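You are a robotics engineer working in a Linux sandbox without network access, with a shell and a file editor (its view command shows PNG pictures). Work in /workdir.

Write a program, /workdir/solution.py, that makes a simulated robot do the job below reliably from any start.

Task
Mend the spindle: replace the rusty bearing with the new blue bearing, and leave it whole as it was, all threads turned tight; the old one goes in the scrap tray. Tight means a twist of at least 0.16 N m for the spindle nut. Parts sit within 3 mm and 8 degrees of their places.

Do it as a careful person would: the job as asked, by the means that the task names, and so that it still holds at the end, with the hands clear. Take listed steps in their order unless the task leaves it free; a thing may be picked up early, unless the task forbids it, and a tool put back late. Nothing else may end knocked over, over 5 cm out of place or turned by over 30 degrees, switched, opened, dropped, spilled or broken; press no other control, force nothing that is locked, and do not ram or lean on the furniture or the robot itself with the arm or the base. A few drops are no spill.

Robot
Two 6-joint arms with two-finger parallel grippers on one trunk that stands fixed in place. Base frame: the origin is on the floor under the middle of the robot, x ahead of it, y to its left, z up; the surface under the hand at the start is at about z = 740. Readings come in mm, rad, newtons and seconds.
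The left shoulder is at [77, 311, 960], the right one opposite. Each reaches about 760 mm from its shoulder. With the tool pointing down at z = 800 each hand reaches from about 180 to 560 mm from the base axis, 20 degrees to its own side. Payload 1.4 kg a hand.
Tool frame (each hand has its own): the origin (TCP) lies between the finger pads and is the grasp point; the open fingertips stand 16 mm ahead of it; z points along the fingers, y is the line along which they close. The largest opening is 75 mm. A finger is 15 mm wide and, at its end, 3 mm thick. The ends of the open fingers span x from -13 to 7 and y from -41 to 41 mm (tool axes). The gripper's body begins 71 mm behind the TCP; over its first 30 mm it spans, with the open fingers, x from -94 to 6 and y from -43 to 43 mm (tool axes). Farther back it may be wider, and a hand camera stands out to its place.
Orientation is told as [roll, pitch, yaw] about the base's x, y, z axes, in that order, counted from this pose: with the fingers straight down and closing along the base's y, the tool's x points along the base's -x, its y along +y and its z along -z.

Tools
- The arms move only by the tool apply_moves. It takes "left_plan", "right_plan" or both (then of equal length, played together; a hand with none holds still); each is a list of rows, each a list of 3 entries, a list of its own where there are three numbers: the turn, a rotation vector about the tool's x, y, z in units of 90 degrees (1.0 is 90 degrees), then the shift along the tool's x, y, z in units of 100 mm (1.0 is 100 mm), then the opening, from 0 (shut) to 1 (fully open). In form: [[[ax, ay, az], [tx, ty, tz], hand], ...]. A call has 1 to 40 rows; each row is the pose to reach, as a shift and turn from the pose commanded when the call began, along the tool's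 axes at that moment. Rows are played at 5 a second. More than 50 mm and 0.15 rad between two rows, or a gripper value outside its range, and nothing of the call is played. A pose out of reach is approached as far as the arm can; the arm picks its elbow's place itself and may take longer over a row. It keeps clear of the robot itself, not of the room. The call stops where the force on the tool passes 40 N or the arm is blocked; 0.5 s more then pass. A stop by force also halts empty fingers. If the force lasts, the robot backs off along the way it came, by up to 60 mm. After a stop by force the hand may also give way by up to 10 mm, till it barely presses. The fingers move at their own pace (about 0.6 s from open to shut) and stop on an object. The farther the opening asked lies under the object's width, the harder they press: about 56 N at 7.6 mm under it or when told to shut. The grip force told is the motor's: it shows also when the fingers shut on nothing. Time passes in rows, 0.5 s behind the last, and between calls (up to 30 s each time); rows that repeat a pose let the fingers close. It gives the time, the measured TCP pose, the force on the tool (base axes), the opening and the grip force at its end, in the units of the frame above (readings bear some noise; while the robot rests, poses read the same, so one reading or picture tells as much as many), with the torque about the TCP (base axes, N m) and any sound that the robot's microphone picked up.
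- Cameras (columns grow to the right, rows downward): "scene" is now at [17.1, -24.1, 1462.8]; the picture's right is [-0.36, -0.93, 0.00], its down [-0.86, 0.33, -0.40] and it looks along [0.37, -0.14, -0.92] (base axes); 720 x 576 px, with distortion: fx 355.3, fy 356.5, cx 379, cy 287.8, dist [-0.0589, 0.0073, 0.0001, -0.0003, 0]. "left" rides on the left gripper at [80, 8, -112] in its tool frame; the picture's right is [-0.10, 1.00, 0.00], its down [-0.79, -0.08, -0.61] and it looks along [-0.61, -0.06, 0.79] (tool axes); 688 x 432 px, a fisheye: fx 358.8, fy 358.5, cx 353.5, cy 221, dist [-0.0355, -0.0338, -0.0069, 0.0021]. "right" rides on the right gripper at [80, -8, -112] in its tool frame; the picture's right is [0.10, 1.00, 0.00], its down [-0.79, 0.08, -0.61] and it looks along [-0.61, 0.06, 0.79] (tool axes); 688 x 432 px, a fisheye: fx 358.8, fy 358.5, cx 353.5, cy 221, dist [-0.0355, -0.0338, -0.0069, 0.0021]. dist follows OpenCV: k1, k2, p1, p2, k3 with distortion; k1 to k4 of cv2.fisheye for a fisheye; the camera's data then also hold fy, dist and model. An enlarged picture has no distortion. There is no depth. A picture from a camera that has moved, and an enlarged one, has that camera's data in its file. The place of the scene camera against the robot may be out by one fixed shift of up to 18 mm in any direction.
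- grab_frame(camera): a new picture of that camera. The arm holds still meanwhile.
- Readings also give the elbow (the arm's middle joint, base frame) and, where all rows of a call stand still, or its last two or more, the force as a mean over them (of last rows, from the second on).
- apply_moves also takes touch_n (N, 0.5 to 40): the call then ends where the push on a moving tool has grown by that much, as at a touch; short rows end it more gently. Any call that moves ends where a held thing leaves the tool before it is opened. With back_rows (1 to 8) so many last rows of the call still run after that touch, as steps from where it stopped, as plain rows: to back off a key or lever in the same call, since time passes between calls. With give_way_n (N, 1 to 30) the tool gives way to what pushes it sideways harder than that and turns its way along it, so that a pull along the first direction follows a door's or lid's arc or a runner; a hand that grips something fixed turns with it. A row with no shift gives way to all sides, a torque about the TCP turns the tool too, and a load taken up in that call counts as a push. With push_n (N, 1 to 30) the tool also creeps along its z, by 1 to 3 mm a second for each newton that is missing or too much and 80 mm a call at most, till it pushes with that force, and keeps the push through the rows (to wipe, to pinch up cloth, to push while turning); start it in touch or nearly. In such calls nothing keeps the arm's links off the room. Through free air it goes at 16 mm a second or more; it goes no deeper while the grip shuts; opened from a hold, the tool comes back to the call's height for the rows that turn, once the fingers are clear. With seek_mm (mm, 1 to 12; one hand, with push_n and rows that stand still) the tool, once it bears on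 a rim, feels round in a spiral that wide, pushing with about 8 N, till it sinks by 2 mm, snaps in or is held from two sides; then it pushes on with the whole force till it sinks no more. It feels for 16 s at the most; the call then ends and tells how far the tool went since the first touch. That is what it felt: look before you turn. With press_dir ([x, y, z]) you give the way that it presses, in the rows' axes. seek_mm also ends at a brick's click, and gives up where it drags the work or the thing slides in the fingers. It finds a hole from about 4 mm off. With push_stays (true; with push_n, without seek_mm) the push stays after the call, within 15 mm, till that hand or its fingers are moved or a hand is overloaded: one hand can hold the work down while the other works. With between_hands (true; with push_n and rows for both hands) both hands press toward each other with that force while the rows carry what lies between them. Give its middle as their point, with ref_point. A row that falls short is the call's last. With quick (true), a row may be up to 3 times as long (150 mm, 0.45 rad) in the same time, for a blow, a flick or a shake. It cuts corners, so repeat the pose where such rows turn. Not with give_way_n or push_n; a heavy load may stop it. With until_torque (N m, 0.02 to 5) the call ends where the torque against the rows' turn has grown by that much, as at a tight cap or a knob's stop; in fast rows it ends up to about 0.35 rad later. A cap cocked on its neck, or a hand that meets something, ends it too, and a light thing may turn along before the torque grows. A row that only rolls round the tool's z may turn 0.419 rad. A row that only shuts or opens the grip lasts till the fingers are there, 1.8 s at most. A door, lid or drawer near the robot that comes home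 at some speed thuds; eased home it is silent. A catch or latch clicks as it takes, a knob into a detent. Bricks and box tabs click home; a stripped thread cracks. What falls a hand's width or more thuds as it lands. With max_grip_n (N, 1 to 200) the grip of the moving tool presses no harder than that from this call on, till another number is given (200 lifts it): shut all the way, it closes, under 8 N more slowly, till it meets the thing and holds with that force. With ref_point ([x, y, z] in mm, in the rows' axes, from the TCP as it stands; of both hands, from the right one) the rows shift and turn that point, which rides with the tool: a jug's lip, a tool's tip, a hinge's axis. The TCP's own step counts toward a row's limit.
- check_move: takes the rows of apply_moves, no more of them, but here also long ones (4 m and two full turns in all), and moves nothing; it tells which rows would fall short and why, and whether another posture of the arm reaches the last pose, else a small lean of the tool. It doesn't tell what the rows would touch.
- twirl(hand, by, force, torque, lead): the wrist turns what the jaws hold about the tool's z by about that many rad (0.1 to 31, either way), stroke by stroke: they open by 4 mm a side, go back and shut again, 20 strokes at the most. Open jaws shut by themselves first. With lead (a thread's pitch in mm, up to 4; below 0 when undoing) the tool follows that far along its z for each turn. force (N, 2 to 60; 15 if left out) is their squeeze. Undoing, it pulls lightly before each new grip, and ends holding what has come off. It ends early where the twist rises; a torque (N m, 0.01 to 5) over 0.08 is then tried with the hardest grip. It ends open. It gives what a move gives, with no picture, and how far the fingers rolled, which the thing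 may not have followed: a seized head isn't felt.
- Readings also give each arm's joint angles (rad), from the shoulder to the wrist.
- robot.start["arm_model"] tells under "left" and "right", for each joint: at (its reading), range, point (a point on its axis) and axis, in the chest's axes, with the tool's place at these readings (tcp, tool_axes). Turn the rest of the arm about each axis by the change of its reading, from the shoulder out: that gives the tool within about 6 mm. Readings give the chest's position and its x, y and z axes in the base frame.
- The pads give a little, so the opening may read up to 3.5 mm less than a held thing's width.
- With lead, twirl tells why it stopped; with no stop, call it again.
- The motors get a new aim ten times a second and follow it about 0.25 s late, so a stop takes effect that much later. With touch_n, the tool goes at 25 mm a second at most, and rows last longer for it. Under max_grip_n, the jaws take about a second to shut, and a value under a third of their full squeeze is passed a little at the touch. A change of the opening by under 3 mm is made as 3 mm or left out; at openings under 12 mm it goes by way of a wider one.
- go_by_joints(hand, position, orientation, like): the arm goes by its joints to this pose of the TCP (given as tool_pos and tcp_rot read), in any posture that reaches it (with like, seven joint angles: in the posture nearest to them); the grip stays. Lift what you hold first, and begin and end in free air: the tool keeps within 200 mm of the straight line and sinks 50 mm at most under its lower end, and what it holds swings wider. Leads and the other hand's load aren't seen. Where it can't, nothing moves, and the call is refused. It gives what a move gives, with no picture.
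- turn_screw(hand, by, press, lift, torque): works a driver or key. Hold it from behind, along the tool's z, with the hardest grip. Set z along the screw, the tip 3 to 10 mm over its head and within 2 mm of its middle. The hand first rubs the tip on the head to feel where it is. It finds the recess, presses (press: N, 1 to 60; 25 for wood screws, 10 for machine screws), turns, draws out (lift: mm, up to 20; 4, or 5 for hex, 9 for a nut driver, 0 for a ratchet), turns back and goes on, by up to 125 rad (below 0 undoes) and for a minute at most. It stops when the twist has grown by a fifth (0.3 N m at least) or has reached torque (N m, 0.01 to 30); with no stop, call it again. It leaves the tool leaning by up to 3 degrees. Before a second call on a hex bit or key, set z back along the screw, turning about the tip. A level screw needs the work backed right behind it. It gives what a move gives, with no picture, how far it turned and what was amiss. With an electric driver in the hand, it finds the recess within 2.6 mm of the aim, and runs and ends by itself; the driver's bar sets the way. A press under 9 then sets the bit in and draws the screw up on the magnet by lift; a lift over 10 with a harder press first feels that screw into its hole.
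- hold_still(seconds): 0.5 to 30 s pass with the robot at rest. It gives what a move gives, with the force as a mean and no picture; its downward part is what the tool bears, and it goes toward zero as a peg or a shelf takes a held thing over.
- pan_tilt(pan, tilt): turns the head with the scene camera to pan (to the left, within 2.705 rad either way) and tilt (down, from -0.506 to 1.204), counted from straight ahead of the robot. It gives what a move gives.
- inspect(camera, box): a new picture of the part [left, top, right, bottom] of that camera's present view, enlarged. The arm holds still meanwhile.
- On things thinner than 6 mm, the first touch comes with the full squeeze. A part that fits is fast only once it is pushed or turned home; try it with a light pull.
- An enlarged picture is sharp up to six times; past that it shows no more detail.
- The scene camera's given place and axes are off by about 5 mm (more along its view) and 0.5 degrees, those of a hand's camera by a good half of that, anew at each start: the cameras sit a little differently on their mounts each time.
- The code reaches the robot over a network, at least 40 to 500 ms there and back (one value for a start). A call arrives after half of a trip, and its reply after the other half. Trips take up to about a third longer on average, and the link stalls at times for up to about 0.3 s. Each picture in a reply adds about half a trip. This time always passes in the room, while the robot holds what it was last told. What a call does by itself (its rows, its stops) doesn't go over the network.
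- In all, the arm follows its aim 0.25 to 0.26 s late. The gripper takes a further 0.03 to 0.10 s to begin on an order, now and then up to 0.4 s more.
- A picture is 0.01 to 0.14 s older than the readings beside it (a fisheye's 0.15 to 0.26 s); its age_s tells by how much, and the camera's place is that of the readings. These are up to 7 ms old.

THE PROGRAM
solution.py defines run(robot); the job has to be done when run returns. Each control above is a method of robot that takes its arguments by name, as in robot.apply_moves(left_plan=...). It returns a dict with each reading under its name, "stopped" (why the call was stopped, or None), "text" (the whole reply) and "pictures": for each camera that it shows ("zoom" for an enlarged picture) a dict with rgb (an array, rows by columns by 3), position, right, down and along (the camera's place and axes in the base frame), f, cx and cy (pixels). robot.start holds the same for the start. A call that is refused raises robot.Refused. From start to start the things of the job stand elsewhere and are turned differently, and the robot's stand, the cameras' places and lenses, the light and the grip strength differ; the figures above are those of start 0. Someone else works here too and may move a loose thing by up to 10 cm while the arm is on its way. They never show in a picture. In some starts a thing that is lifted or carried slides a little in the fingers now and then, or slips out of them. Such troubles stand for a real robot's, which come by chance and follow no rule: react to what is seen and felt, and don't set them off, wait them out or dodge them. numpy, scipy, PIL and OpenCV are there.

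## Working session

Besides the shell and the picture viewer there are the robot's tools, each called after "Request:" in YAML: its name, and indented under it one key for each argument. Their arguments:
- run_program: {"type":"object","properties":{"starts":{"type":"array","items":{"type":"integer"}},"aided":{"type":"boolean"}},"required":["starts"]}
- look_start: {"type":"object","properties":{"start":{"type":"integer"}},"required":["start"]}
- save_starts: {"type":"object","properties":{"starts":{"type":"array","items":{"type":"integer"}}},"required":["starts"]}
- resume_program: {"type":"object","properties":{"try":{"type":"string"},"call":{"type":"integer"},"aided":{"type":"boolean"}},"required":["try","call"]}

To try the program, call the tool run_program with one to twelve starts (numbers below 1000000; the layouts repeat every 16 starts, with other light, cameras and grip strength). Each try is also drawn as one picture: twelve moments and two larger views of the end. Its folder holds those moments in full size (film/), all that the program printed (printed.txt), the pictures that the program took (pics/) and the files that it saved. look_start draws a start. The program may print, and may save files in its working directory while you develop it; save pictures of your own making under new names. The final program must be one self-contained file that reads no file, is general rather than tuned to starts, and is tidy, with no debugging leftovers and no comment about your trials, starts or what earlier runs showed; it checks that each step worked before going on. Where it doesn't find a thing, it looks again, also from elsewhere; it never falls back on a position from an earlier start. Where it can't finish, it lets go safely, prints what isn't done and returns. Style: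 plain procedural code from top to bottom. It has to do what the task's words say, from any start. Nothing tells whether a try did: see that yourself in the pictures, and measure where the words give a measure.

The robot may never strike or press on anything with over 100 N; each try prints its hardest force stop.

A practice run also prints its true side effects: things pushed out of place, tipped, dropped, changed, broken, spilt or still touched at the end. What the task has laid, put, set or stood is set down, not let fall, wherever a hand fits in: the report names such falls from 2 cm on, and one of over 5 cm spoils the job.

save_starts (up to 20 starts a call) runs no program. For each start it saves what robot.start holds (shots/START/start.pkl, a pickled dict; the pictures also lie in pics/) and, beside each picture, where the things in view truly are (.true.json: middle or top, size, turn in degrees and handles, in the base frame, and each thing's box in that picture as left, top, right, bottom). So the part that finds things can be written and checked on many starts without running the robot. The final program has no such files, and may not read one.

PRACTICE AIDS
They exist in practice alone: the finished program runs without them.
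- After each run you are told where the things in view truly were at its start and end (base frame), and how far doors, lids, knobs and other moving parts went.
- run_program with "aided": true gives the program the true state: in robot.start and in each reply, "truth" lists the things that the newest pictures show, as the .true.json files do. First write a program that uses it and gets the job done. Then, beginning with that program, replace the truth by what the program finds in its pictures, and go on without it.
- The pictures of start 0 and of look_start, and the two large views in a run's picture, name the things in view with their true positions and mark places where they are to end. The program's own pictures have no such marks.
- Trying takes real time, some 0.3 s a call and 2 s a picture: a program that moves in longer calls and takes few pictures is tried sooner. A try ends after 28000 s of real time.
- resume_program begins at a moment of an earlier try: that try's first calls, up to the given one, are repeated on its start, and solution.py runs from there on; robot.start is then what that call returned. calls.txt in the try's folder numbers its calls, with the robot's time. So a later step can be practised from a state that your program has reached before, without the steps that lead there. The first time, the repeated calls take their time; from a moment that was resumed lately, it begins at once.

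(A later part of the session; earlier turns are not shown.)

```bash
cd /workdir; cat dev/vis.py dev/kin2.py dev/geo.py; sed -n '/^def run/,$p' solution.py
```

```text
import numpy as np, cv2
from scipy.spatial.transform import Rotation as Rot
from scipy.spatial import ConvexHull

# ---------------------------------------------------------------- poses and cameras

def rigid(rotation=None, shift=(0, 0, 0)):
    pose = np.eye(4)
    if rotation is not None:
        pose[:3, :3] = rotation
    pose[:3, 3] = shift
    return pose


def apply(pose, points):
    return np.asarray(points, float) @ pose[:3, :3].T + pose[:3, 3]


def turn(vector):
    return Rot.from_rotvec(vector).as_matrix()


def about(pivot, vector, shift=(0, 0, 0)):
    """The motion that turns about a pivot and then shifts."""
    rotation = turn(vector)
    return rigid(rotation, np.asarray(pivot, float) - rotation @ pivot + shift)


def camera_pose(picture):
    u, _, v = np.linalg.svd(np.array([picture['right'], picture['down'], picture['along']]).T)
    return rigid(u @ v, picture['position'])


def pixels(picture, points):
    """Where points given in the camera's axes show in its picture."""
    x, y, z = points[..., 0], points[..., 1], points[..., 2]
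    k = picture.get('dist')
    if picture.get('model') == 'fisheye':
        radius = np.hypot(x, y) + 1e-9
        angle = np.arctan2(radius, z)
        a2 = angle ** 2
        scale = angle * (1 + a2 * (k[0] + a2 * (k[1] + a2 * (k[2] + a2 * k[3])))) / radius
    else:
        scale = 1 / np.maximum(z, 1.0)
        if picture.get('model') == 'radial':
            r2 = (x * x + y * y) * scale ** 2
            scale = scale * (1 + r2 * (k[0] + r2 * k[1]))
    return np.stack([picture['f'] * x * scale + picture['cx'],
                     picture.get('fy', picture['f']) * y * scale + picture['cy']], -1)


# ---------------------------------------------------------------- shapes

def shape(faces=(), rings=(), lines=(), hulls=()):
    """Turned faces (x, y, r0, z0, r1, z1), ring edges (x, y, r, z), straight edges and convex blocks."""
    return {'faces': list(faces), 'rings': list(rings), 'lines': list(lines), 'hulls': list(hulls)}


def lathe(profile, rings, x=0.0, y=0.0, z=0.0):
    faces = [(x, y, a[0], a[1] + z, b[0], b[1] + z) for a, b in zip(profile, profile[1:])]
    return shape(faces, [(x, y, r, h + z) for r, h in rings])


def joined(*shapes):
    return {key: [item for one in shapes for item in one[key]] for key in shapes[0]}


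def hidden(points, eye, body):
    """Which points the body hides from the eye, all in the body's axes."""
    ray = eye - points
    near = 0.6 / np.linalg.norm(ray, axis=1)[:, None]
    hit = np.zeros(len(points), bool)
    with np.errstate(divide='ignore', invalid='ignore'):
        if body['faces']:
            x, y, r0, z0, r1, z1 = np.array(body['faces'], float).T
            px, py, pz = points[:, :1] - x, points[:, 1:2] - y, points[:, 2:] - z0
            dx, dy, dz = ray[:, :1], ray[:, 1:2], ray[:, 2:]
            flat = z0 == z1
            t = -pz / dz
            r = np.hypot(px + t * dx, py + t * dy)
            hit |= (flat & (t > near) & (t < 1) & ((r - r0) * (r - r1) < 0)).any(1)
            slope = np.where(flat, 0, (r1 - r0) / (z1 - z0))
            r, dr = r0 + slope * pz, slope * dz
            a, b, c = dx * dx + dy * dy - dr * dr, px * dx + py * dy - r * dr, px * px + py * py - r * r
            root = np.sqrt(b * b - a * c - 1e-3 * np.abs(a))
            for t in ((-b - root) / a, (-b + root) / a):
                along = (pz + t * dz) / (z1 - z0)
                hit |= (~flat & (t > near) & (t < 1) & (along > 0) & (along < 1)).any(1)
        for planes in body['hulls']:
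            rate = ray @ planes[:, :3].T
            t = -(points @ planes[:, :3].T + planes[:, 3]) / rate
            enter = np.maximum(np.where(rate < 0, t, -np.inf).max(1), near[:, 0])
            hit |= enter < np.minimum(np.where(rate >= 0, t, np.inf).min(1), 1)
    return hit


def edge_points(body, eye, spacing):
    """Points on the body's edges and outlines, with the edges' directions."""
    points, tangents = [], []
    for x, y, r, z in body['rings']:
        angle = np.linspace(0, 2 * np.pi, max(12, int(2 * np.pi * r / spacing)), endpoint=False)
        cos, sin = np.cos(angle), np.sin(angle)
        points.append(np.stack([x + r * cos, y + r * sin, z + 0 * cos], 1))
        tangents.append(np.stack([-sin, cos, 0 * cos], 1))
    lines = list(body['lines'])
    for x, y, r0, z0, r1, z1 in body['faces']:
        away = np.hypot(eye[0] - x, eye[1] - y)
        if r0 == r1 and z1 - z0 > 3 and away > r0:
            for side in (-1, 1):
                angle = np.arctan2(eye[1] - y, eye[0] - x) + side * np.arccos(r0 / away)
                u, v = x + r0 * np.cos(angle), y + r0 * np.sin(angle)
                lines.append(((u, v, z0), (u, v, z1)))
    for a, b in np.array(lines, float):
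        length = np.linalg.norm(b - a)
        count = max(2, int(length / spacing))
        points.append(a + (np.arange(count)[:, None] + 0.5) / count * (b - a))
        tangents.append(np.tile((b - a) / length, (count, 1)))
    return np.vstack(points), np.vstack(tangents)


def visible_edges(picture, body, pose, screens, spacing):
    """The body's edge points that show, in the camera's axes, with their pixels and the normals there."""
    eye = np.linalg.inv(pose)[:3, 3]
    points, tangents = edge_points(body, eye, spacing)
    keep = ~hidden(points, eye, body)
    points, tangents = apply(pose, points[keep]), tangents[keep] @ pose[:3, :3].T
    uv = pixels(picture, points)
    height, width = picture['rgb'].shape[:2]
    keep = (uv > 3).all(1) & (uv < (width - 4, height - 4)).all(1) & (points[:, 2] > 10)
    for screen, place in screens:
        back = np.linalg.inv(place)
        keep &= ~hidden(apply(back, points), back[:3, 3], screen)
    points, tangents, uv = points[keep], tangents[keep], uv[keep]
    along = pixels(picture, points + 0.1 * tangents) - uv
    along /= np.linalg.norm(along, axis=1)[:, None] + 1e-12
    return points, uv, along[:, ::-1] * (1, -1)


def gradients(picture, blur):
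    """The colour gradient's tensor (xx, xy, yy) at every pixel."""
    store = picture.setdefault('gradients', {})
    if blur not in store:
        image = cv2.GaussianBlur(picture['rgb'].astype(np.float32), (0, 0), blur)
        level = cv2.GaussianBlur(image.mean(2), (0, 0), 8)[..., None] + 0.3 * image.mean()
        gx, gy = (cv2.Sobel(image, cv2.CV_32F, *d, scale=blur / 8) / level for d in ((1, 0), (0, 1)))
        store[blur] = np.dstack([(gx * gx).mean(2), (gx * gy).mean(2), (gy * gy).mean(2)])
    return store[blur]


def edge_strength(picture, blur, uv, normals):
    """How sharply the picture changes across, and not along, each edge at the pixels uv (points by trials)."""
    uv = uv.astype(np.float32)
    xx, xy, yy = np.moveaxis(cv2.remap(gradients(picture, blur), uv[..., 0], uv[..., 1], cv2.INTER_LINEAR), -1, 0)
    nx, ny = normals[:, :1], normals[:, 1:]
    across = xx * nx * nx + 2 * xy * nx * ny + yy * ny * ny
    return np.sqrt(np.maximum(across - 3 * (xx + yy - across), 0))


def search(picture, body, pose, screens, reach):
    """The best shifts of the body's outline within so many pixels, as poses."""
    scale = picture['f'] / np.linalg.norm(pose[:3, 3])
    points, uv, normals = visible_edges(picture, body, pose, screens, 14 / scale)
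    if len(points) < 12:
        return []
    step = max(2, reach / 40)
    steps = np.arange(-reach, reach + 1, step)
    grid = np.stack(np.meshgrid(steps, steps), -1).reshape(-1, 2)
    strength = edge_strength(picture, 2.5, uv[:, None] + grid, normals)
    score = (strength / (strength + 0.03)).mean(0).reshape(len(steps), -1).astype(np.float32)
    peaks = np.flatnonzero(score >= cv2.dilate(score, np.ones((5, 5))))
    middle = points.mean(0)
    poses = []
    for shift in grid[peaks[np.argsort(-score.ravel()[peaks])[:4]]]:
        poses.append(rigid(shift=np.append(shift * middle[2] / picture['f'], 0)) @ pose)
    return poses


def refine(picture, body, pose, prior, pivot, axes, spread, screens, windows=(14, 9, 6, 4, 3, 2, 2)):
    """Draws the body's edges onto the picture's.  The pose may leave the prior by a turn about the pivot and a shift,
    both along the given axes, with the given spread.  Gives the pose and the share of edge points that were found."""
    scale = picture['f'] / np.linalg.norm(pose[:3, 3])
    share = 0.0
    for window in windows:
        points, uv, normals = visible_edges(picture, body, pose, screens, 7 / scale)
        if len(points) < 12:
            return pose, 0.0
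        offsets = np.arange(-2 * window, 2 * window + 0.1, max(0.5, window / 8))
        blur = 2.5 if window > 6 else 1.2
        strength = edge_strength(picture, blur, uv[:, None] + offsets[:, None] * normals[:, None], normals)
        left, middle, right = strength[:, :-2], strength[:, 1:-1], strength[:, 2:]
        peak = (middle > left) & (middle >= right)
        found = offsets[1:-1] + (offsets[1] - offsets[0]) * np.where(
            peak, 0.5 * (right - left) / np.maximum(2 * middle - left - right, 1e-9), 0)
        worth = peak * middle ** 2 / (middle ** 2 + 0.025 ** 2)
        motion = pose @ np.linalg.inv(prior)
        centre = apply(motion, pivot)
        state = np.concatenate([Rot.from_matrix(motion[:3, :3]).as_rotvec() @ axes, (centre - pivot) @ axes])
        moves = [np.cross(a, points - centre) for a in axes.T] + [a + 0 * points for a in axes.T]
        slope = np.stack([((pixels(picture, points + 1e-4 * m) - uv) * normals).sum(1) * 1e4 for m in moves], 1)
        change = np.zeros(6)
        rows = np.arange(len(points))
        for _ in range(6):
            miss = found - (slope @ change)[:, None]
            fit = worth / (1 + (miss / (0.6 * window)) ** 2) ** 2
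            best = fit.argmax(1)
            weight = fit[rows, best] / (1.5 * window) ** 2
            change = np.linalg.solve(slope.T @ (weight[:, None] * slope) + np.diag(spread ** -2.0),
                                     slope.T @ (weight * found[rows, best]) - state / spread ** 2)
        pose = about(centre, axes @ change[:3], axes @ change[3:]) @ pose
        share = float((worth * np.exp(-(miss / 2.0) ** 2)).max(1).mean())
    return pose, share


def fit(picture, body, prior, pivot, axes, spread, screens=(), reach=0):
    starts = [prior] + (search(picture, body, prior, screens, reach) if reach else [])
    return max((refine(picture, body, start, prior, pivot, axes, spread, screens) for start in starts),
               key=lambda result: result[1])

# ---------------------------------------------------------------- the arm

JOINTS = [0, 1, 3, 4, 5, 6]


def arm_chain(start, side):
    model = start['arm_model'][side]
    chest = rigid(np.array(start['chest axes']).T, start['chest position'])
    axes = np.array(model['axis'])[JOINTS] @ chest[:3, :3].T
    return {'points': apply(chest, np.array(model['point'])[JOINTS]), 'axes': axes / np.linalg.norm(axes, axis=1)[:, None],
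            'at': np.array(model['at'])[JOINTS], 'range': np.array(model['range'])[JOINTS],
            'tool': chest @ rigid(Rot.from_matrix(np.array(model['tool_axes']).T).as_matrix(), model['tcp'])}


def forward(chain, joints):
    """The tool's pose, and how its turn and shift change with each joint."""
    pose, points, axes = np.eye(4), [], []
    for point, axis, rotation in zip(chain['points'], chain['axes'], turn(chain['axes'] * (joints - chain['at'])[:, None])):
        points.append(pose[:3, :3] @ point + pose[:3, 3])
        axes.append(pose[:3, :3] @ axis)
        pose = pose @ rigid(rotation, point - rotation @ point)
    pose = pose @ chain['tool']
    return pose, np.hstack([axes, np.cross(axes, pose[:3, 3] - points)]).T


def difference(goal, pose):
    return np.concatenate([Rot.from_matrix(goal[:3, :3] @ pose[:3, :3].T).as_rotvec(), goal[:3, 3] - pose[:3, 3]])


def inverse(chain, goal, joints):
    """The joints that give a pose, and how far (mm) they fall short of it."""
    weight = np.array([250, 250, 250, 1, 1, 1.0])
    for _ in range(25):
        pose, slope = forward(chain, joints)
        gap, slope = difference(goal, pose) * weight, slope * weight[:, None]
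        if np.linalg.norm(gap) < 0.01:
            break
        change = np.linalg.solve(slope.T @ slope + 4 * np.eye(6), slope.T @ gap)
        joints = np.clip(joints + change / max(1, np.abs(change).max() / 0.4), *chain['range'].T)
    return joints, np.linalg.norm(gap)
from vis import *
Q=dict(a=41.45,b=59.7,h=11.35,h0=.4,bx=30,by=48,br=5.05,bh=15.6,cr=22.7,ch=24.4,sr=18.85,sh=33.1,tr=12.8,th=41.7,
       jr=10,jh=89,jr1=9,jh1=90,kr=8.8,kw=6.5,kh=111,mr=6,mh=122.5,mr1=4.8,mh1=124,
       hr=26.95,hz0=40.35,hz1=94.1,hr1=26.2,hz2=95.1,hi=17.5,
       pr=25,pz0=96.9,pz1=98.9,pz2=111,pz3=113.05,pg=19,phub=13,qr=9.2,qw=6.9,
       nr=15.9,nz0=114.2,nz1=126.8,nr1=15,nz2=127.0,nh=6.3,
       Br=21,Bo=18.5,Bi=13,Bb=10.5,Bz0=.4,Bz1=11.6,Bz2=12,Sr=14,Sb=10.8,Sz0=.4,Sz1=23.6,Sz2=24)
def plate(q):
    a,b,h,h0=q['a'],q['b'],q['h'],q['h0']
    c=[(-1,-1),(1,-1),(1,1),(-1,1)]
    L=[]
    for i in range(4):
        u=np.array(c[i])*(a,b); v=np.array(c[i-1])*(a,b); d=(v-u)/np.linalg.norm(v-u)*2.5
        L+=[((*(u+d),z),(*(v-d),z)) for z in (h0,h)]
        L+=[((*u,2),(*u,10))]
    return shape(lines=L,hulls=[ConvexHull([(x*(a-.05),y*(b-.05),z) for x,y in c for z in (h0+.05,h-.05)]).equations])
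def keyed(r,w,z):
    a=np.arcsin(w/r); t=np.r_[np.linspace(-a,a,5),np.linspace(np.pi-a,np.pi+a,5)]
    return np.c_[r*np.cos(t),r*np.sin(t),z+0*t]
def loop(P): return [(P[i-1],P[i]) for i in range(len(P))]
def base(q):
    bolts=[lathe([(q['br'],12),(q['br'],q['bh']),(0,q['bh'])],[(q['br'],12),(q['br']-.2,q['bh'])],x*q['bx'],y*q['by']) for x in(-1,1) for y in(-1,1)]
    col=lathe([(q['cr'],12),(q['cr'],q['ch']),(q['sr'],q['ch']),(q['sr'],q['sh']),(q['tr'],q['sh']),(q['tr'],q['th']),(q['jr'],q['th']),(q['jr'],q['jh']),(q['jr1'],q['jh1']),(0,q['jh1'])],
       [(q['cr'],12),(q['cr'],q['ch']),(q['sr'],q['ch']),(q['sr'],q['sh']),(q['tr'],q['th']),(q['jr'],q['jh']),(q['jr1'],q['jh1'])])
    top=keyed(q['kr'],q['kw'],q['kh']); low=keyed(q['kr'],q['kw'],q['jh1'])
    key=shape(lines=loop(top)+[(low[i],top[i]) for i in (0,4,5,9)],hulls=[ConvexHull(np.vstack([top,low])*[.99,.99,.9995]).equations])
    tip=lathe([(q['mr'],q['kh']),(q['mr'],q['mh']),(q['mr1'],q['mh1']),(0,q['mh1'])],[(q['mr1'],q['mh1'])])
    return joined(plate(q),*bolts,col,key,tip)
def housing(q,z=0):
    return lathe([(21.3,90),(21.3,q['hz0']),(q['hr'],q['hz0']),(q['hr'],q['hz1']),(q['hr1'],q['hz2']),(q['hi'],q['hz2']),(q['hi'],90)],[(q['hr']-.1,q['hz0']),(q['hr'],q['hz1']),(q['hr1'],q['hz2']),(q['hi'],q['hz2'])],z=z)
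def pulley(q,z=0):
    r=q['pr']
    return joined(lathe([(0,90),(q['phub'],90),(q['phub'],q['pz0']),(r,q['pz0']),(r,q['pz1']),(q['pg'],102),(q['pg'],108),(r,q['pz2']),(r,q['pz3']),(8,q['pz3'])],[(r,q['pz0']),(r,q['pz1']),(r,q['pz2']),(r,q['pz3'])],z=z),
       shape(lines=loop(keyed(q['qr'],q['qw'],q['pz3']+z))))
def nut(q,z=0):
    return lathe([(q['nh'],q['nz2']),(q['nh'],q['nz0']),(q['nr'],q['nz0']),(q['nr'],q['nz1']),(q['nr1'],q['nz2']),(q['nh'],q['nz2'])],[(q['nr'],q['nz0']),(q['nr'],q['nz1']),(q['nh'],q['nz2'])],z=z)
def bearing(q,z=0):
    return lathe([(q['Bb'],q['Bz2']),(q['Bb'],0),(q['Br'],0),(q['Br'],q['Bz1']),(q['Br']-.4,q['Bz2']),(q['Bb'],q['Bz2'])],[(q['Br'],q['Bz0']),(q['Br'],q['Bz1']),(q['Bo'],q['Bz2']),(q['Bi'],q['Bz2']),(q['Bb'],q['Bz2']),(q['Bb'],0)],z=z)
def spacer(q,z=0):
    return lathe([(q['Sb'],q['Sz2']),(q['Sb'],0),(q['Sr'],0),(q['Sr'],q['Sz1']),(q['Sr']-.4,q['Sz2']),(q['Sb'],q['Sz2'])],[(q['Sr'],q['Sz0']),(q['Sr'],q['Sz1']),(q['Sb'],q['Sz2'])],z=z)
def stage(q,n):
    return joined(base(q),*[bearing(q,42),spacer(q,54),bearing(q,78),housing(q),pulley(q),nut(q)][:n])
def whole(q): return stage(q,6)
Q.update(cr=22.95,ch=23.5,sr=18.93,sh=32.4,tr=13,th=41.7,jr=9.9,jh=88.35,jr1=8.9,jh1=89.4,kr=8.35,kw=6.3,kh=110.9,mr=5.9,mr1=4.95,mh1=124.3,hi=17.45,Bo=17.8,Bi=12.85,Bb=10.9,Sb=11,qr=8.9,qw=6.85,b=59.8,h=11.2,Bz1=11.4)
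Q.update(Bo=17.7,Bb=11,hi=17.6,Bz0=.8,Bz1=11.2,qw=6.8)
def run(robot):
    h,sp,b=load('015_start8/a'); note(h,robot.start); h['aim']=h['read']; h['sag']=np.zeros(6); place=rigid(shift=sp)
    jaws(robot,h,1)
    part=PARTS['bearing']
    pick(robot,h,part,(331,348))
    if h['width']<20: return
    move(robot,h,hold_at(h,sp+[0,0,160],b))
    aim_over(robot,h,part,2,sp,135,b)
    settle(robot,h,hold_at(h,sp+[0,0,97],b),1.2,pace=6); foot(h,sp)
    move(robot,h,hold_at(h,sp+[0,0,78-5],b),5,wobble=True); foot(h,sp)
    release(robot,h,b)
    part=PARTS['housing']
    pick(robot,h,part,(435,369))
    if h['width']<20: return
    move(robot,h,hold_at(h,sp+[0,0,140],b))
    aim_over(robot,h,part,3,sp,133,b)
    for d in ([0,0],[1.5,0],[-1.5,0],[0,1.5],[0,-1.5],[2.5,0],[0,0]):
        print('--- offset',d)
        settle(robot,h,hold_at(h,sp+[*d,96],b),1.0,pace=6); foot(h,sp)
        move(robot,h,hold_at(h,sp+[*d,82],b),3,wobble=True); z=foot(h,sp)[2]
        if z<86:
            move(robot,h,hold_at(h,sp+[*d,35],b),4,wobble=True); foot(h,sp)
        in_hand(robot,h,part); T(robot,'housing')
    release(robot,h,b)
    part=PARTS['pulley']
    pick(robot,h,part,(457,279),19,yaw=b+19)
    if h['width']<20: return
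    move(robot,h,hold_at(h,sp+[0,0,150],b))
    aim_over(robot,h,part,4,sp,133,b); foot(h,sp)
    for d,a in (([0,0],0),([1.5,0],0),([-1.5,0],0),([0,1.5],0),([0,0],5),([0,0],-8),([0,0],0)):
        print('--- offset',d,a)
        settle(robot,h,hold_at(h,sp+[0,0,130],b+a),1.5,pace=6)
        settle(robot,h,hold_at(h,sp+[*d,116],b+a),1.0,pace=4); foot(h,sp)
        move(robot,h,hold_at(h,sp+[*d,104],b+a),3,wobble=True); z=foot(h,sp)[2]
        if z<108:
            move(robot,h,hold_at(h,sp+[*d,85],b+a),4,wobble=True); foot(h,sp)
        in_hand(robot,h,part); T(robot,'pulley')
    release(robot,h,b)
    part=PARTS['nut']
    pick(robot,h,part,(377,259))
    if h['width']<20: return
    move(robot,h,hold_at(h,sp+[0,0,150],b,11))
    aim_over(robot,h,part,5,sp,140,b,11); foot(h,sp)
    save('a',h,sp,b)
```

Request:
resume_program:
  try: "runs/018_start8"
  call: 381
  aided: true

```text
start 8: the program ran to its end; ended at 1107 s after 176 calls; force stops 0; side effects: spindle nut is still touched; picture: runs/019_start8/film.png
truly, at the start (base frame, mm): blue bearing middle [319.0, 76.0, 746.0], turned 3.0 degrees; spindle housing middle [430.0, 150.0, 807.0], turned -90.0 degrees; belt pulley middle [430.0, 150.0, 841.0], turned -90.0 degrees; spindle nut middle [430.0, 150.0, 861.0], turned -90.0 degrees; scrap tray top [477.0, -2.0, 744.0], turned 113.0 degrees; scrap tray middle [477.0, -2.0, 753.0], turned 113.0 degrees
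truly, at the end (base frame, mm): spindle housing middle [430.0, 150.0, 807.0], turned -87.0 degrees; belt pulley middle [430.0, 150.0, 841.0], turned -91.0 degrees; spindle nut middle [430.0, 152.0, 885.0], turned 170.0 degrees; rusty bearing middle [399.0, 452.0, 746.0], turned -44.0 degrees; scrap tray top [477.0, -2.0, 744.0], turned 113.0 degrees; scrap tray middle [477.0, -2.0, 753.0], turned 113.0 degrees; spindle leaflet middle [721.0, 216.0, 873.0], turned -92.0 degrees
-3.   6.]
1065.0 settle  [430.6 149.9 882.2] [ -0.  -14.7 -22. ] F [ 1. -1. -1.] T [-0.01 -0.07  0.  ] w 48.5 35.3 [0.5][ -3.   2.  17. -11.  -3.   5.]
       foot [  0.12   0.1  116.79] [-0.04 -0.  ] -0.1
1069.0 move    [430.1 148.5 873.2] [ -0.3 -14.9 -22. ] F [-3.  1. -2.] T [-0.06 -0.02 -0.03] w 48.5 34.8 
       foot [ -0.37  -1.43 107.85] [-0.17  0.29] -0.2
1073.0 move    [430.8 149.1 855. ] [ -0.3 -15.  -22.1] F [ 0.  0. -0.] T [-0.01 -0.02 -0.02] w 48.5 35.8 
       foot [ 0.35 -0.81 89.57] [-0.27  0.34] -0.3
       in hand 0.81 [-0.05  0.02  0.15] [-0.01 -0.02 -0.16]
       truth belt pulley [430.0, 150.0, 842.0] -91.0 1 [50.0, 50.0, 23.0] [830.0, 853.0]
1075.2 jaws    [430.7 148.4 855.5] [ -0.2 -15.1 -22.3] F [ 0.  0. -1.] T [-0.01 -0.01 -0.02] w 70.3 0.1 
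1077.2 move    [432.1 147.6 932.2] [  0.1 -15.8 -22.4] F [-4.  3. -3.] T [-0.07 -0.08 -0.05] w 70.3 0.0 
1078.6 jaws    [433.1 147.3 935. ] [  0.1 -15.9 -22.7] F [-1.  1. -2.] T [-0.06 -0.02 -0.01] w 75.1 0.0 
1079.5 move    [435.6 147.  939.5] [  0.1 -15.9 -22.3] F [-8.  3. -3.] T [-0.01 -0.09 -0.09] w 75.1 0.1 
1081.4 move    [379.8 258.1 936.1] [  0.  -15.9  -7.6] F [ 6. -2.  2.] T [0.07 0.06 0.08] w 75.1 0.0 
1083.3 move    [381.5 256.2 812.1] [ -0.1 -15.9  -7.5] F [-0.  0.  4.] T [ 0.03  0.1  -0.06] w 75.1 0.0 
       locate 0.8 [376.82 257.82 738.86] [-0.07 -0.05  0.  ]
1090.2 settle  [377.  257.5 764.8] [  0.1 -15.   -7.3] F [-2. -0.  0.] T [ 0.   -0.03  0.  ] w 75.1 0.0 [8.2, 0.6][ -2.  14.  13. -11.   3.   5.]
       locate 0.84 [377.09 258.81 739.34] [-0.06 -0.3   0.02]
1093.7 settle  [376.8 258.7 759.1] [ -0.  -14.7  -7.4] F [-2.  0.  0.] T [0.02 0.01 0.01] w 75.1 0.1 [0.6][ -2.  14.  15. -11.   3.   5.]
1096.2 jaws    [376.8 258.5 759.2] [ -0.  -14.7  -7.4] F [ 2. -0.  0.] T [-0.01 -0.08 -0.01] w 30.3 35.8 
1098.5 move    [376.6 259.9 931.8] [  0.1 -14.4  -7.3] F [-3. -0. -3.] T [-0.05 -0.06  0.01] w 30.3 35.4 
       in hand 0.76 [ 0.25 -0.04 -0.36] [ 0.07 -0.07  0.  ]
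1100.7 move    [431.9 149.7 908.1] [  0.2 -13.8 -22.1] F [-4.  3. -2.] T [-0.01 -0.11  0.06] w 30.3 35.7 
1106.9 settle  [429.8 149.9 898.8] [  0.1 -14.  -22.4] F [ 0. -0. -0.] T [ 0.03  0.   -0.04] w 30.3 35.4 [3.3, 0.9][ -2.  -0.  17. -11.  -3.   5.]
       in hand 0.79 [-0.07  0.03  0.06] [0.02 0.   0.  ]
       sight 0.78 chg [0.06 0.07 0.18] [ 0.29  1.58 -0.56] left [ 0.02  0.08 -0.02] at [  0.03   1.44 158.3 ] err [ 8. -9.  6. 26. 33. 17.] [ 7.3 -2.  -3.7]
       foot [  0.23   1.43 138.25] [ 0.29 -0.38] -14.8
```

```bash
cd /workdir; cut -c1-170 runs/019_start8/printed.txt; tail -3 runs/019_start8/calls.txt
```

```text
 666.8 jaws    [335.4 342.5 935.2] [ -0.2 -15.5   8.4] F [ 1. -0. -2.] T [ 0.02 -0.03  0.01] w 74.7 0.1 
 667.7 move    [336.7 342.4 935. ] [ -0.2 -15.8   8.5] F [1. 1. 2.] T [-0.04  0.07 -0.04] w 74.7 0.0 
 668.5 move    [333.9 348.5 933.5] [ -0.2 -15.4  10.1] F [ 4. -2.  1.] T [ 0.02  0.1  -0.02] w 74.7 0.1 
 670.5 move    [335.8 347.8 809.4] [ -0.2 -16.   10. ] F [0. 1. 2.] T [-0.05  0.13 -0.05] w 74.7 0.1 
       locate 0.75 [333.2  341.3  738.21] [0.15 0.33 0.  ]
 677.6 settle  [333.7 340.1 764. ] [ -0.1 -15.2   9.9] F [-1. -1. -0.] T [-0.01 -0.04  0.02] w 74.7 0.0 [6.1, 1.5][-4. 13.  7. -7.  5. -1.]
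       locate 0.8 [333.6  342.12 738.43] [ 0.34  0.36 -0.05]
 684.2 settle  [334.1 341.6 757.3] [  0.1 -14.8  10.1] F [-0. -0. -0.] T [ 0.01 -0.02  0.04] w 74.7 0.0 [1.8, 0.8][-6. 13. 10. -9.  4. -3.]
 686.5 jaws    [333.4 341.6 757.4] [  0.1 -14.7  10.1] F [0. 0. 1.] T [-0.01  0.04  0.02] w 41.1 35.6 
 688.8 move    [333.9 342.2 933.5] [ -0.3 -14.9  10.4] F [-0. -0. -4.] T [ 0.03 -0.05  0.06] w 41.1 35.5 
       in hand 0.86 [0.99 0.23 0.26] [ 0.4  -1.99  0.01]
 691.8 move    [428.6 154.1 916.9] [  0.2 -12.7 -22.2] F [-8.  3. -3.] T [-0.01 -0.07  0.01] w 41.1 35.6 
 701.2 settle  [430.5 150.6 891.3] [ -0.2 -12.6 -22.4] F [-0. -0. -0.] T [ 0.03 -0.03 -0.01] w 41.1 35.3 [3.6, 2.1, 1.7][ -3.   8.  14. -11.  -4.   4.]
       in hand 0.83 [-0.06 -0.03  0.07] [-0.06  0.02 -0.  ]
       sight 0.77 chg [-0.07 -0.32  0.06] [-0.21  1.01 -0.59] left [-0.06  0.07 -0.07] at [  0.3    1.56 150.75] err [10. -8.  6. 25. 33. 16.] [ 7.1 -2.2 -3.4]
 705.9 settle  [429.9 149.4 855.6] [ -0.2 -13.1 -22. ] F [-2. -0. -1.] T [-0.06 -0.03  0.  ] w 41.1 35.7 [0.6][ -4.   7.  15. -11.  -4.   3.]
       foot [-0.1  -0.6  97.02] [ 0.05 -0.08] -32.3
 709.9 move    [430.  149.4 836. ] [ -0.5 -13.3 -22.1] F [-3.  2.  2.] T [ 0.01 -0.04 -0.04] w 41.1 35.5 
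       foot [-0.01 -0.73 77.41] [-0.06  0.21] -32.4
 711.4 jaws    [429.9 148.9 836.5] [ -0.4 -13.3 -22.2] F [ 0. -1. -2.] T [-0.03 -0.03 -0.01] w 62.9 0.2 
 713.7 move    [431.2 147.2 930.3] [  0.3 -15.5 -22.4] F [-4.  1. -4.] T [-0.04 -0.08 -0.04] w 62.9 0.0 
 715.1 jaws    [431.7 146.6 931. ] [  0.2 -15.7 -22.4] F [-0.  1. -1.] T [-0.02 -0.01  0.  ] w 74.7 0.0 
 716.1 move    [434.5 146.8 937.3] [  0.1 -16.  -22.5] F [-5.  1.  0.] T [ 0.03 -0.08  0.07] w 74.7 0.1 
 718.7 move    [435.8 367.8 936.6] [ -0.3 -15.7  10.1] F [-7. -3. -3.] T [ 0.07 -0.1   0.03] w 74.7 0.1 
 720.4 move    [440.1 367.7 837.8] [ -0.3 -16.2  10.4] F [ 1. -0.  2.] T [-0.06  0.12 -0.06] w 74.7 0.1 
       locate 0.8 [434.85 369.11 738.4 ] [0.49 0.3  0.  ]
 730.4 settle  [434.2 368.3 790.4] [ -0.1 -15.   10.5] F [-0. -1.  0.] T [0.02 0.   0.  ] w 74.7 0.0 [6.9, 2.9, 1.2][ -6.  13.  15. -11.   8.  -1.]
       locate 0.86 [434.91 369.5  738.73] [ 0.5   0.29 -0.01]
 740.1 settle  [434.9 369.3 783.6] [ -0.  -14.8  10.5] F [-3.  0. -1.] T [ 0.02  0.02 -0.03] w 74.7 0.1 [1.7, 1.8, 0.3][ -7.  14.  14. -11.   7.  -1.]
 742.2 jaws    [434.8 370.  783.4] [ -0.  -14.8  10.5] F [ 0. -1.  1.] T [0.02 0.   0.01] w 53.3 35.7 
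 744.3 move    [434.8 370.2 930.2] [  0.  -14.1  10.6] F [-2. -1. -4.] T [ 0.   -0.08  0.04] w 53.3 35.0 
       in hand 0.79 [ 0.5  -0.03  0.31] [-0.71 -0.23  0.  ]
 747.3 move    [429.8 154.7 920.5] [  1.  -14.1 -22.2] F [-0. -0. -2.] T [-0.05  0.01  0.03] w 53.3 34.3 
 753.5 settle  [429.2 150.4 915.1] [  0.3 -14.5 -22.4] F [ 4. -2.  1.] T [ 0.02  0.08 -0.01] w 53.3 34.1 [4.0, 1.6][ -5.   5.  12. -11.  -3.   3.]
       in hand 0.81 [-0.48 -0.08 -0.14] [ 0.1  -0.39 -0.  ]
       sight 0.77 chg [-0.09 -0.08  0.2 ] [-0.03  0.39 -0.4 ] left [-0.02  0.01 -0.04] at [ -0.84   0.81 174.77] err [ 9. -9.  6. 25. 33. 17.] [ 6.9 -2.1 -4. ]
--- offset [0, 0]
 764.3 settle  [430.2 150.1 879.7] [  0.1 -14.4 -22. ] F [-1.  0. -2.] T [-0.03 -0.02  0.02] w 53.3 34.5 [1.7, 2.2, 0.7][ -3.   3.  11. -10.  -4.   4.]
       foot [-0.08  0.21 94.99] [0.06 0.05] -32.4
 768.2 move    [430.1 150.5 868.7] [ -0.  -14.5 -21.9] F [-3.  2. -2.] T [-0.02 -0.03  0.02] w 53.3 34.2 
       foot [-0.1   0.47 83.98] [-0.01  0.2 ] -32.4
 773.8 move    [430.3 149.5 823.6] [  0.3 -14.5 -22.2] F [-1.  1. -1.] T [ 0.05  0.04 -0.04] w 53.3 34.2 
       foot [ 0.19 -0.33 38.9 ] [-0.14 -0.11] -32.6
       in hand 0.78 [ 0.02 -0.08  0.06] [-0.08 -0.09 -0.  ]
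       truth spindle housing [430.0, 150.0, 808.0] -87.0 0 [54.0, 54.0, 55.0] [780.0, 835.0]
--- offset [1.5, 0]
 782.4 settle  [431.8 149.7 881. ] [  0.2 -14.2 -22.2] F [ 0.  1. -2.] T [-0.01  0.   -0.01] w 53.3 34.1 [1.5, 0.3][ -3.  -1.  13. -11.  -3.   3.]
       foot [ 1.39 -0.15 96.29] [ 0.14 -0.01] -32.6
 786.3 move    [431.3 150.3 869.8] [  0.4 -14.5 -22.3] F [-2. -0. -1.] T [0.   0.02 0.01] w 53.3 34.1 
       foot [ 1.15  0.49 85.09] [-0.13 -0.07] -32.7
 791.8 move    [430.6 150.  823.6] [  0.2 -14.4 -22.3] F [ 2.  0. -0.] T [0.04 0.07 0.  ] w 53.3 34.9 
       foot [ 0.29  0.04 38.88] [0.04 0.04] -32.7
       in hand 0.78 [ 0.1  -0.    0.09] [ 0.02 -0.19 -0.  ]
       truth spindle housing [430.0, 151.0, 808.0] -87.0 0 [54.0, 54.0, 55.0] [780.0, 835.0]
--- offset [-1.5, 0]
 806.7 settle  [427.9 150.6 882. ] [  0.4 -14.1 -22.1] F [-1. -1. -2.] T [ 0.01 -0.01  0.01] w 53.3 34.1 [1.1, 1.2, 1.8, 1.4][ -3.   3.  10. -11.  -3.   5.]
       foot [-2.43  0.8  97.38] [-0.01 -0.12] -32.4
 810.8 move    [429.5 150.3 867.2] [  0.3 -14.3 -22.1] F [-1.  0. -2.] T [ 0.01 -0.02  0.02] w 53.3 34.5 
       foot [-0.69  0.47 82.59] [-0.14  0.  ] -32.4
 816.1 move    [429.6 149.4 823.5] [  0.4 -14.8 -22.2] F [-1.  1.  0.] T [-0.03  0.03 -0.05] w 53.3 34.3 
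       foot [-0.27 -0.59 38.92] [-0.58  0.13] -32.6
       in hand 0.77 [-0.07 -0.02  0.03] [-0.04  0.08  0.  ]
       truth spindle housing [429.0, 150.0, 808.0] -87.0 0 [54.0, 54.0, 55.0] [780.0, 835.0]
--- offset [0, 1.5]
 821.6 settle  [429.7 151.4 879.4] [  0.3 -14.1 -22.2] F [-2.  0. -2.] T [-0.02 -0.04  0.  ] w 53.3 34.1 [1.0][ -3.   3.   8. -10.  -3.   5.]
       foot [-0.76  1.6  94.81] [ 0.14 -0.03] -32.6
 825.6 move    [430.3 151.1 868.8] [  0.2 -14.4 -22. ] F [-3.  1. -2.] T [0.01 0.03 0.01] w 53.3 34.0 
       foot [ 0.01  1.13 84.3 ] [-0.03  0.17] -32.4
 831.1 move    [430.9 150.8 823.6] [  0.2 -14.4 -22.2] F [-2.  0.  0.] T [ 0.06  0.05 -0.06] w 53.3 34.3 
       foot [ 0.63  0.78 39.09] [-0.1   0.14] -32.6
       in hand 0.78 [0.08 0.04 0.01] [ 0.07 -0.12 -0.  ]
       truth spindle housing [430.0, 151.0, 808.0] -87.0 0 [54.0, 54.0, 55.0] [780.0, 835.0]
--- offset [0, -1.5]
 846.0 settle  [429.3 148.7 881.2] [  0.3 -13.9 -22. ] F [ 2. -0. -0.] T [-0.02  0.06 -0.01] w 53.3 34.3 [1.8, 1.5, 1.7, 1.2][ -3.   1.  15. -11.  -5.   3.]
       foot [-1.19 -1.09 96.65] [ 0.2  -0.11] -32.4
 849.9 move    [430.1 148.5 869.9] [  0.5 -14.3 -22.3] F [ 1. -0. -1.] T [ 0.01  0.03 -0.01] w 53.3 34.3 
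       foot [-0.05 -1.25 85.35] [-0.2  -0.18] -32.6
 855.4 move    [430.1 149.3 823.4] [  0.4 -14.4 -22.1] F [ 3. -2.  0.] T [0.06 0.15 0.03] w 53.3 34.0 
       foot [ 0.01 -0.57 38.81] [-0.32 -0.01] -32.4
       in hand 0.78 [-0.03 -0.01  0.06] [-0.02  0.04  0.  ]
       truth spindle housing [430.0, 150.0, 808.0] -87.0 0 [54.0, 54.0, 55.0] [780.0, 835.0]
--- offset [2.5, 0]
 864.1 settle  [432.5 149.3 880.7] [  0.3 -14.1 -22.1] F [-1.  1. -2.] T [-0.01 -0.05 -0.03] w 53.3 34.5 [2.3, 0.7][ -3.   2.  14. -11.  -3.   4.]
       foot [ 2.1  -0.51 96.2 ] [ 0.04 -0.03] -32.5
 868.0 move    [430.7 150.4 867.8] [  0.2 -13.8 -22.2] F [-1. -1. -1.] T [-0.02  0.06 -0.05] w 53.3 34.3 
       foot [ 0.1   0.59 83.34] [ 0.36 -0.04] -32.6
 873.5 move    [431.5 149.4 823.3] [  0.3 -14.  -22.2] F [-3.  1. -1.] T [ 0.03 -0.02  0.  ] w 53.3 34.7 
       foot [ 1.04 -0.44 38.82] [ 0.15 -0.07] -32.6
       in hand 0.76 [-0.04 -0.01  0.08] [ 0.   -0.03 -0.  ]
       truth spindle housing [431.0, 150.0, 808.0] -87.0 0 [54.0, 54.0, 55.0] [780.0, 835.0]
--- offset [0, 0]
 885.4 settle  [430.1 150.  882.4] [  0.3 -14.  -22.2] F [-2.  1. -1.] T [-0.04  0.01  0.01] w 53.3 34.3 [1.5, 2.6, 1.2][ -2.   2.  10. -11.  -3.   3.]
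       foot [-0.42  0.16 97.97] [ 0.12 -0.06] -32.6
 889.5 move    [430.3 150.1 868.2] [  0.3 -14.2 -22.1] F [-2.  0. -3.] T [-0.02 -0.01  0.  ] w 53.3 33.9 
       foot [-0.05  0.29 83.77] [-0.04  0.01] -32.5
 895.0 move    [431.  149.4 823.4] [  0.3 -14.3 -22.3] F [ 1.  1. -1.] T [-0.01  0.    0.  ] w 53.3 34.8 
       foot [ 0.7  -0.52 38.96] [-0.14  0.05] -32.7
       in hand 0.76 [ 0.01 -0.02 -0.02] [-0.04  0.03  0.  ]
       truth spindle housing [430.0, 150.0, 808.0] -87.0 0 [54.0, 54.0, 55.0] [780.0, 835.0]
 897.2 jaws    [430.7 149.8 824.1] [  0.3 -14.2 -22.2] F [-2.  0. -1.] T [ 0.04 -0.06 -0.03] w 75.1 0.0 
 899.7 move    [433.1 150.2 931.5] [  0.3 -15.7 -22.1] F [-4. -0. -3.] T [-0.02 -0.1   0.01] w 75.1 0.1 
 901.0 jaws    [434.4 149.4 933.5] [  0.4 -16.  -22.2] F [-2.  1. -2.] T [-0.04 -0.02 -0.02] w 75.1 0.0 
 901.9 move    [435.2 148.4 938. ] [ -0. -16. -22.] F [-3.  2.  0.] T [ 0.05 -0.02 -0.09] w 75.1 0.0 
 903.8 move    [462.  278.1 938. ] [  0.1 -15.8  -3.4] F [-7. -1. -3.] T [ 0.03 -0.04  0.08] w 75.1 0.1 
 905.7 move    [463.4 279.  816.9] [ -0.3 -16.1  -2.9] F [1. 0. 3.] T [ 0.01  0.09 -0.02] w 75.1 0.0 
       locate 0.79 [457.38 280.62 737.88] [ 0.23 -0.03 19.48]
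 915.8 settle  [457.5 280.  769.5] [ -0.  -15.1  -3.3] F [-2. -0.  1.] T [-0.01 -0.02  0.03] w 75.1 0.0 [7.0, 2.3, 1.4][ -4.  13.  15. -11.   2.   0.]
       locate 0.79 [457.24 279.58 738.6 ] [ 0.3   0.   19.44]
 919.3 settle  [456.6 279.8 762.8] [  0.1 -14.9  -3.1] F [-3. -0. -0.] T [-0.02 -0.03 -0.02] w 75.1 0.0 [0.9][ -4.  14.  14. -11.   2.   0.]
 921.4 jaws    [457.8 279.9 764.2] [ -0.  -15.   -3.1] F [-1.  1.  1.] T [ 0.05  0.02 -0.02] w 48.5 35.3 
 923.5 move    [458.  279.7 931.5] [  0.2 -14.4  -3. ] F [-1. -0. -4.] T [-0.01 -0.11 -0.04] w 48.5 35.8 
       in hand 0.75 [-1.03  0.5  -1.53] [ 0.05  0.01 -0.02]
 925.9 move    [428.8 148.8 912.5] [ -0.2 -14.8 -21.8] F [-5.  3. -1.] T [-0.01  0.   -0.03] w 48.5 36.2 
 935.1 settle  [432.1 150.1 898.2] [ -0.1 -14.8 -21.8] F [ 1. -0. -1.] T [0.04 0.02 0.  ] w 48.5 35.7 [1.6, 2.2, 1.8][ -5.   6.  17. -11.  -4.   2.]
       in hand 0.76 [-0.    0.02  0.02] [ 0.   -0.02 -0.04]
       sight 0.75 chg [ 0.    0.03 -0.12] [ 0.07 -1.2   0.95] left [ 0.01 -0.06  0.06] at [  2.15  -1.   159.14] err [10. -9.  5. 26. 32. 17.] [ 7.2 -2.5 -3.6]
       foot [  1.71  -0.8  133.42] [ 0.09 -0.16] 0.5
--- offset [0, 0] 0
 941.9 settle  [430.1 150.5 894.4] [ -0.3 -14.6 -22. ] F [-2.  1. -2.] T [ 0.   -0.02  0.03] w 48.5 36.1 [1.6, 1.1][ -3.   1.  17. -11.  -4.   4.]
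 948.7 settle  [430.1 150.2 882.7] [ -0.2 -15.  -22.1] F [-2.  2. -1.] T [-0.02 -0.03  0.02] w 48.5 36.3 [2.1, 0.7][ -4.   6.  15. -11.  -3.   5.]
       foot [ -0.29   0.35 117.  ] [ 0.02 -0.06] 0.3
 952.6 move    [430.7 149.5 870.8] [ -0.3 -15.1 -21.9] F [-1.  1. -1.] T [-0.02  0.02 -0.04] w 48.5 35.8 
       foot [  0.31  -0.45 105.09] [-0.06  0.08] 0.5
 956.7 move    [430.9 149.5 855.2] [ -0.6 -15.4 -21.9] F [-3.  1.  0.] T [ 0.02  0.   -0.01] w 48.5 35.9 
       foot [ 0.55 -0.53 89.47] [-0.23  0.4 ] 0.4
       in hand 0.81 [-0.11  0.06  0.17] [ 0.03  0.03 -0.13]
       truth belt pulley [430.0, 150.0, 842.0] -90.0 0 [50.0, 50.0, 23.0] [830.0, 853.0]
--- offset [1.5, 0] 0
 961.7 settle  [430.3 150.7 894. ] [ -0.3 -14.6 -21.9] F [ 2. -1. -1.] T [0.03 0.02 0.02] w 48.5 35.7 [1.4][ -3.   3.  17. -11.  -3.   5.]
 965.4 settle  [432.2 149.4 882.7] [ -0.2 -15.  -21.6] F [-3.  0. -2.] T [-0.04 -0.04  0.04] w 48.5 35.8 [0.9][ -4.   3.  17. -11.  -4.   2.]
       foot [  1.74  -0.43 117.18] [-0.03 -0.08] 0.6
 969.3 move    [431.4 149.2 871.9] [ -0.6 -15.  -22.1] F [-0. -0.  0.] T [-0.01  0.04 -0.02] w 48.5 35.7 
       foot [  0.79  -0.68 106.37] [0.18 0.21] 0.1
 973.4 move    [431.1 149.  855. ] [ -0.3 -15.1 -22.1] F [-0. -0.  0.] T [ 0.06  0.02 -0.01] w 48.5 35.7 
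       foot [ 0.57 -0.82 89.5 ] [-0.02  0.05] 0.1
       in hand 0.81 [-0.01  0.    0.1 ] [-0.03 -0.08 -0.15]
       truth belt pulley [430.0, 150.0, 842.0] -90.0 0 [50.0, 50.0, 23.0] [830.0, 853.0]
--- offset [-1.5, 0] 0
 978.5 settle  [429.7 150.7 894.9] [ -0.3 -14.6 -22.1] F [-2.  0. -2.] T [ 0.05 -0.07  0.02] w 48.5 35.8 [1.3][ -3.   3.  17. -11.  -4.   3.]
 988.4 settle  [429.  150.3 882. ] [ -0.3 -14.8 -22.2] F [-1.  1. -2.] T [ 0.01 -0.01  0.01] w 48.5 35.5 [1.4, 1.2, 0.6][ -3.   5.  16. -11.  -3.   6.]
       foot [ -1.56   0.49 116.57] [ 0.11 -0.  ] -0.1
 992.3 move    [430.4 149.1 871.1] [ -0.2 -15.1 -22. ] F [-1.  1.  0.] T [-0.01  0.01  0.01] w 48.5 35.9 
       foot [ -0.05  -0.71 105.67] [-0.23 -0.05] 0.2
 996.5 move    [431.  149.  855.2] [ -0.3 -15.5 -21.8] F [-1. -0.  1.] T [0.03 0.01 0.04] w 48.5 36.0 
       foot [ 0.65 -0.86 89.74] [-0.51  0.19] 0.3
       in hand 0.79 [-0.07  0.02  0.01] [ 0.08  0.27 -0.14]
       truth belt pulley [430.0, 150.0, 842.0] -90.0 0 [50.0, 50.0, 23.0] [830.0, 853.0]
--- offset [0, 1.5] 0
1004.6 settle  [430.5 150.1 895. ] [ -0.2 -15.  -22. ] F [ 1. -0.  0.] T [0.03 0.01 0.02] w 48.5 35.3 [1.6, 0.5][ -1.   2.  17. -11.  -3.   6.]
1017.9 settle  [430.4 151.  881.7] [ -0.4 -15.1 -21.9] F [-2.  0. -1.] T [ 0.   -0.02 -0.03] w 48.5 35.4 [1.2, 1.4, 1.6, 0.4][ -3.   4.  17. -11.   1.   2.]
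       foot [ -0.13   1.1  116.24] [0.13 0.08] 0.1
1021.8 move    [430.6 149.7 872.3] [ -0.3 -15.5 -22.2] F [-1. -0. -0.] T [-0.03  0.02 -0.01] w 48.5 35.5 
       foot [  0.19  -0.25 106.81] [-0.25  0.18] -0.3
1025.9 move    [431.2 150.2 855.4] [ -0.5 -15.8 -22. ] F [-2. -0.  2.] T [0.01 0.03 0.03] w 48.5 35.6 
       foot [ 0.93  0.19 90.  ] [-0.4   0.42] -0.1
       in hand 0.81 [ 0.06 -0.06  0.02] [-0.19 -0.2  -0.15]
       truth belt pulley [430.0, 150.0, 842.0] -91.0 1 [50.0, 50.0, 23.0] [830.0, 854.0]
--- offset [0, 0] 5
1037.2 settle  [429.8 149.3 896.9] [ -0.2 -14.6 -16.9] F [-2.  0. -1.] T [ 0.    0.02 -0.02] w 48.5 35.2 [2.6, 2.3, 1.3][ -3.   4.  17. -11.  -4.   4.]
1040.9 settle  [430.9 149.7 882.4] [ -0.3 -15.  -17. ] F [-2.  1. -1.] T [-0.02 -0.03  0.02] w 48.5 35.1 [0.7][ -2.   4.  17. -11.  -3.   5.]
       foot [  0.34  -0.27 116.99] [0.02 0.17] 4.8
1044.8 move    [430.8 148.8 873.8] [ -0.3 -15.2 -17.2] F [-3.  0.  0.] T [ 0.03  0.04 -0.04] w 48.5 35.4 
       foot [  0.36  -1.09 108.38] [-0.14  0.23] 4.6
       in hand 0.78 [ 0.01 -0.03 -0.02] [ 0.01  0.09 -0.03]
       truth belt pulley [430.0, 150.0, 861.0] -86.0 0 [50.0, 50.0, 23.0] [849.0, 872.0]
--- offset [0, 0] -8
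1049.3 settle  [429.8 150.2 894.4] [ -0.1 -14.7 -30. ] F [ 2. -0.  0.] T [0.   0.07 0.  ] w 48.5 35.5 [1.0][ -2.   3.  17. -11.  -3.   4.]
1053.0 settle  [430.  150.6 881.4] [ -0.1 -15.  -30. ] F [-4.  0. -1.] T [0.01 0.   0.01] w 48.5 35.5 [1.0][ -2.   3.  16. -11.  -3.   5.]
       foot [ -0.42   0.88 115.98] [ 0.03 -0.03] -8.2
1056.9 move    [430.3 148.8 874.5] [ -0.2 -15.4 -30. ] F [ 2. -0. -0.] T [ 0.03  0.07 -0.01] w 48.5 35.1 
       foot [ -0.04  -1.06 109.03] [-0.27  0.27] -8.2
       in hand 0.77 [ 0.1  -0.06  0.05] [-0.22 -0.35  0.03]
       truth belt pulley [430.0, 150.0, 861.0] -99.0 1 [50.0, 50.0, 23.0] [849.0, 873.0]
--- offset [0, 0] 0
1061.3 settle  [430.2 148.7 894.1] [ -0.  -14.5 -22.4] F [-1.  1. -1.] T [ 0.05  0.   -0.05] w 48.5 34.6 [1.4][ -3.   2.  16. -11.  -3.   6.]
1065.0 settle  [430.6 149.9 882.2] [ -0.  -14.7 -22. ] F [ 1. -1. -1.] T [-0.01 -0.07  0.  ] w 48.5 35.3 [0.5][ -3.   2.  17. -11.  -3.   5.]
       foot [  0.12   0.1  116.79] [-0.04 -0.  ] -0.1
1069.0 move    [430.1 148.5 873.2] [ -0.3 -14.9 -22. ] F [-3.  1. -2.] T [-0.06 -0.02 -0.03] w 48.5 34.8 
       foot [ -0.37  -1.43 107.85] [-0.17  0.29] -0.2
1073.0 move    [430.8 149.1 855. ] [ -0.3 -15.  -22.1] F [ 0.  0. -0.] T [-0.01 -0.02 -0.02] w 48.5 35.8 
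       foot [ 0.35 -0.81 89.57] [-0.27  0.34] -0.3
       in hand 0.81 [-0.05  0.02  0.15] [-0.01 -0.02 -0.16]
       truth belt pulley [430.0, 150.0, 842.0] -91.0 1 [50.0, 50.0, 23.0] [830.0, 853.0]
1075.2 jaws    [430.7 148.4 855.5] [ -0.2 -15.1 -22.3] F [ 0.  0. -1.] T [-0.01 -0.01 -0.02] w 70.3 0.1 
1077.2 move    [432.1 147.6 932.2] [  0.1 -15.8 -22.4] F [-4.  3. -3.] T [-0.07 -0.08 -0.05] w 70.3 0.0 
1078.6 jaws    [433.1 147.3 935. ] [  0.1 -15.9 -22.7] F [-1.  1. -2.] T [-0.06 -0.02 -0.01] w 75.1 0.0 
1079.5 move    [435.6 147.  939.5] [  0.1 -15.9 -22.3] F [-8.  3. -3.] T [-0.01 -0.09 -0.09] w 75.1 0.1 
1081.4 move    [379.8 258.1 936.1] [  0.  -15.9  -7.6] F [ 6. -2.  2.] T [0.07 0.06 0.08] w 75.1 0.0 
1083.3 move    [381.5 256.2 812.1] [ -0.1 -15.9  -7.5] F [-0.  0.  4.] T [ 0.03  0.1  -0.06] w 75.1 0.0 
       locate 0.8 [376.82 257.82 738.86] [-0.07 -0.05  0.  ]
1090.2 settle  [377.  257.5 764.8] [  0.1 -15.   -7.3] F [-2. -0.  0.] T [ 0.   -0.03  0.  ] w 75.1 0.0 [8.2, 0.6][ -2.  14.  13. -11.   3.   5.]
       locate 0.84 [377.09 258.81 739.34] [-0.06 -0.3   0.02]
1093.7 settle  [376.8 258.7 759.1] [ -0.  -14.7  -7.4] F [-2.  0.  0.] T [0.02 0.01 0.01] w 75.1 0.1 [0.6][ -2.  14.  15. -11.   3.   5.]
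1096.2 jaws    [376.8 258.5 759.2] [ -0.  -14.7  -7.4] F [ 2. -0.  0.] T [-0.01 -0.08 -0.01] w 30.3 35.8 
1098.5 move    [376.6 259.9 931.8] [  0.1 -14.4  -7.3] F [-3. -0. -3.] T [-0.05 -0.06  0.01] w 30.3 35.4 
       in hand 0.76 [ 0.25 -0.04 -0.36] [ 0.07 -0.07  0.  ]
1100.7 move    [431.9 149.7 908.1] [  0.2 -13.8 -22.1] F [-4.  3. -2.] T [-0.01 -0.11  0.06] w 30.3 35.7 
1106.9 settle  [429.8 149.9 898.8] [  0.1 -14.  -22.4] F [ 0. -0. -0.] T [ 0.03  0.   -0.04] w 30.3 35.4 [3.3, 0.9][ -2.  -0.  17. -11.  -3.   5.]
       in hand 0.79 [-0.07  0.03  0.06] [0.02 0.   0.  ]
       sight 0.78 chg [0.06 0.07 0.18] [ 0.29  1.58 -0.56] left [ 0.02  0.08 -0.02] at [  0.03   1.44 158.3 ] err [ 8. -9.  6. 26. 33. 17.] [ 7.3 -2.  -3.7]
       foot [  0.23   1.43 138.25] [ 0.29 -0.38] -14.8
555 1103.8 s apply_moves
556 1106.9 s apply_moves
557 1107.1 s inspect
```

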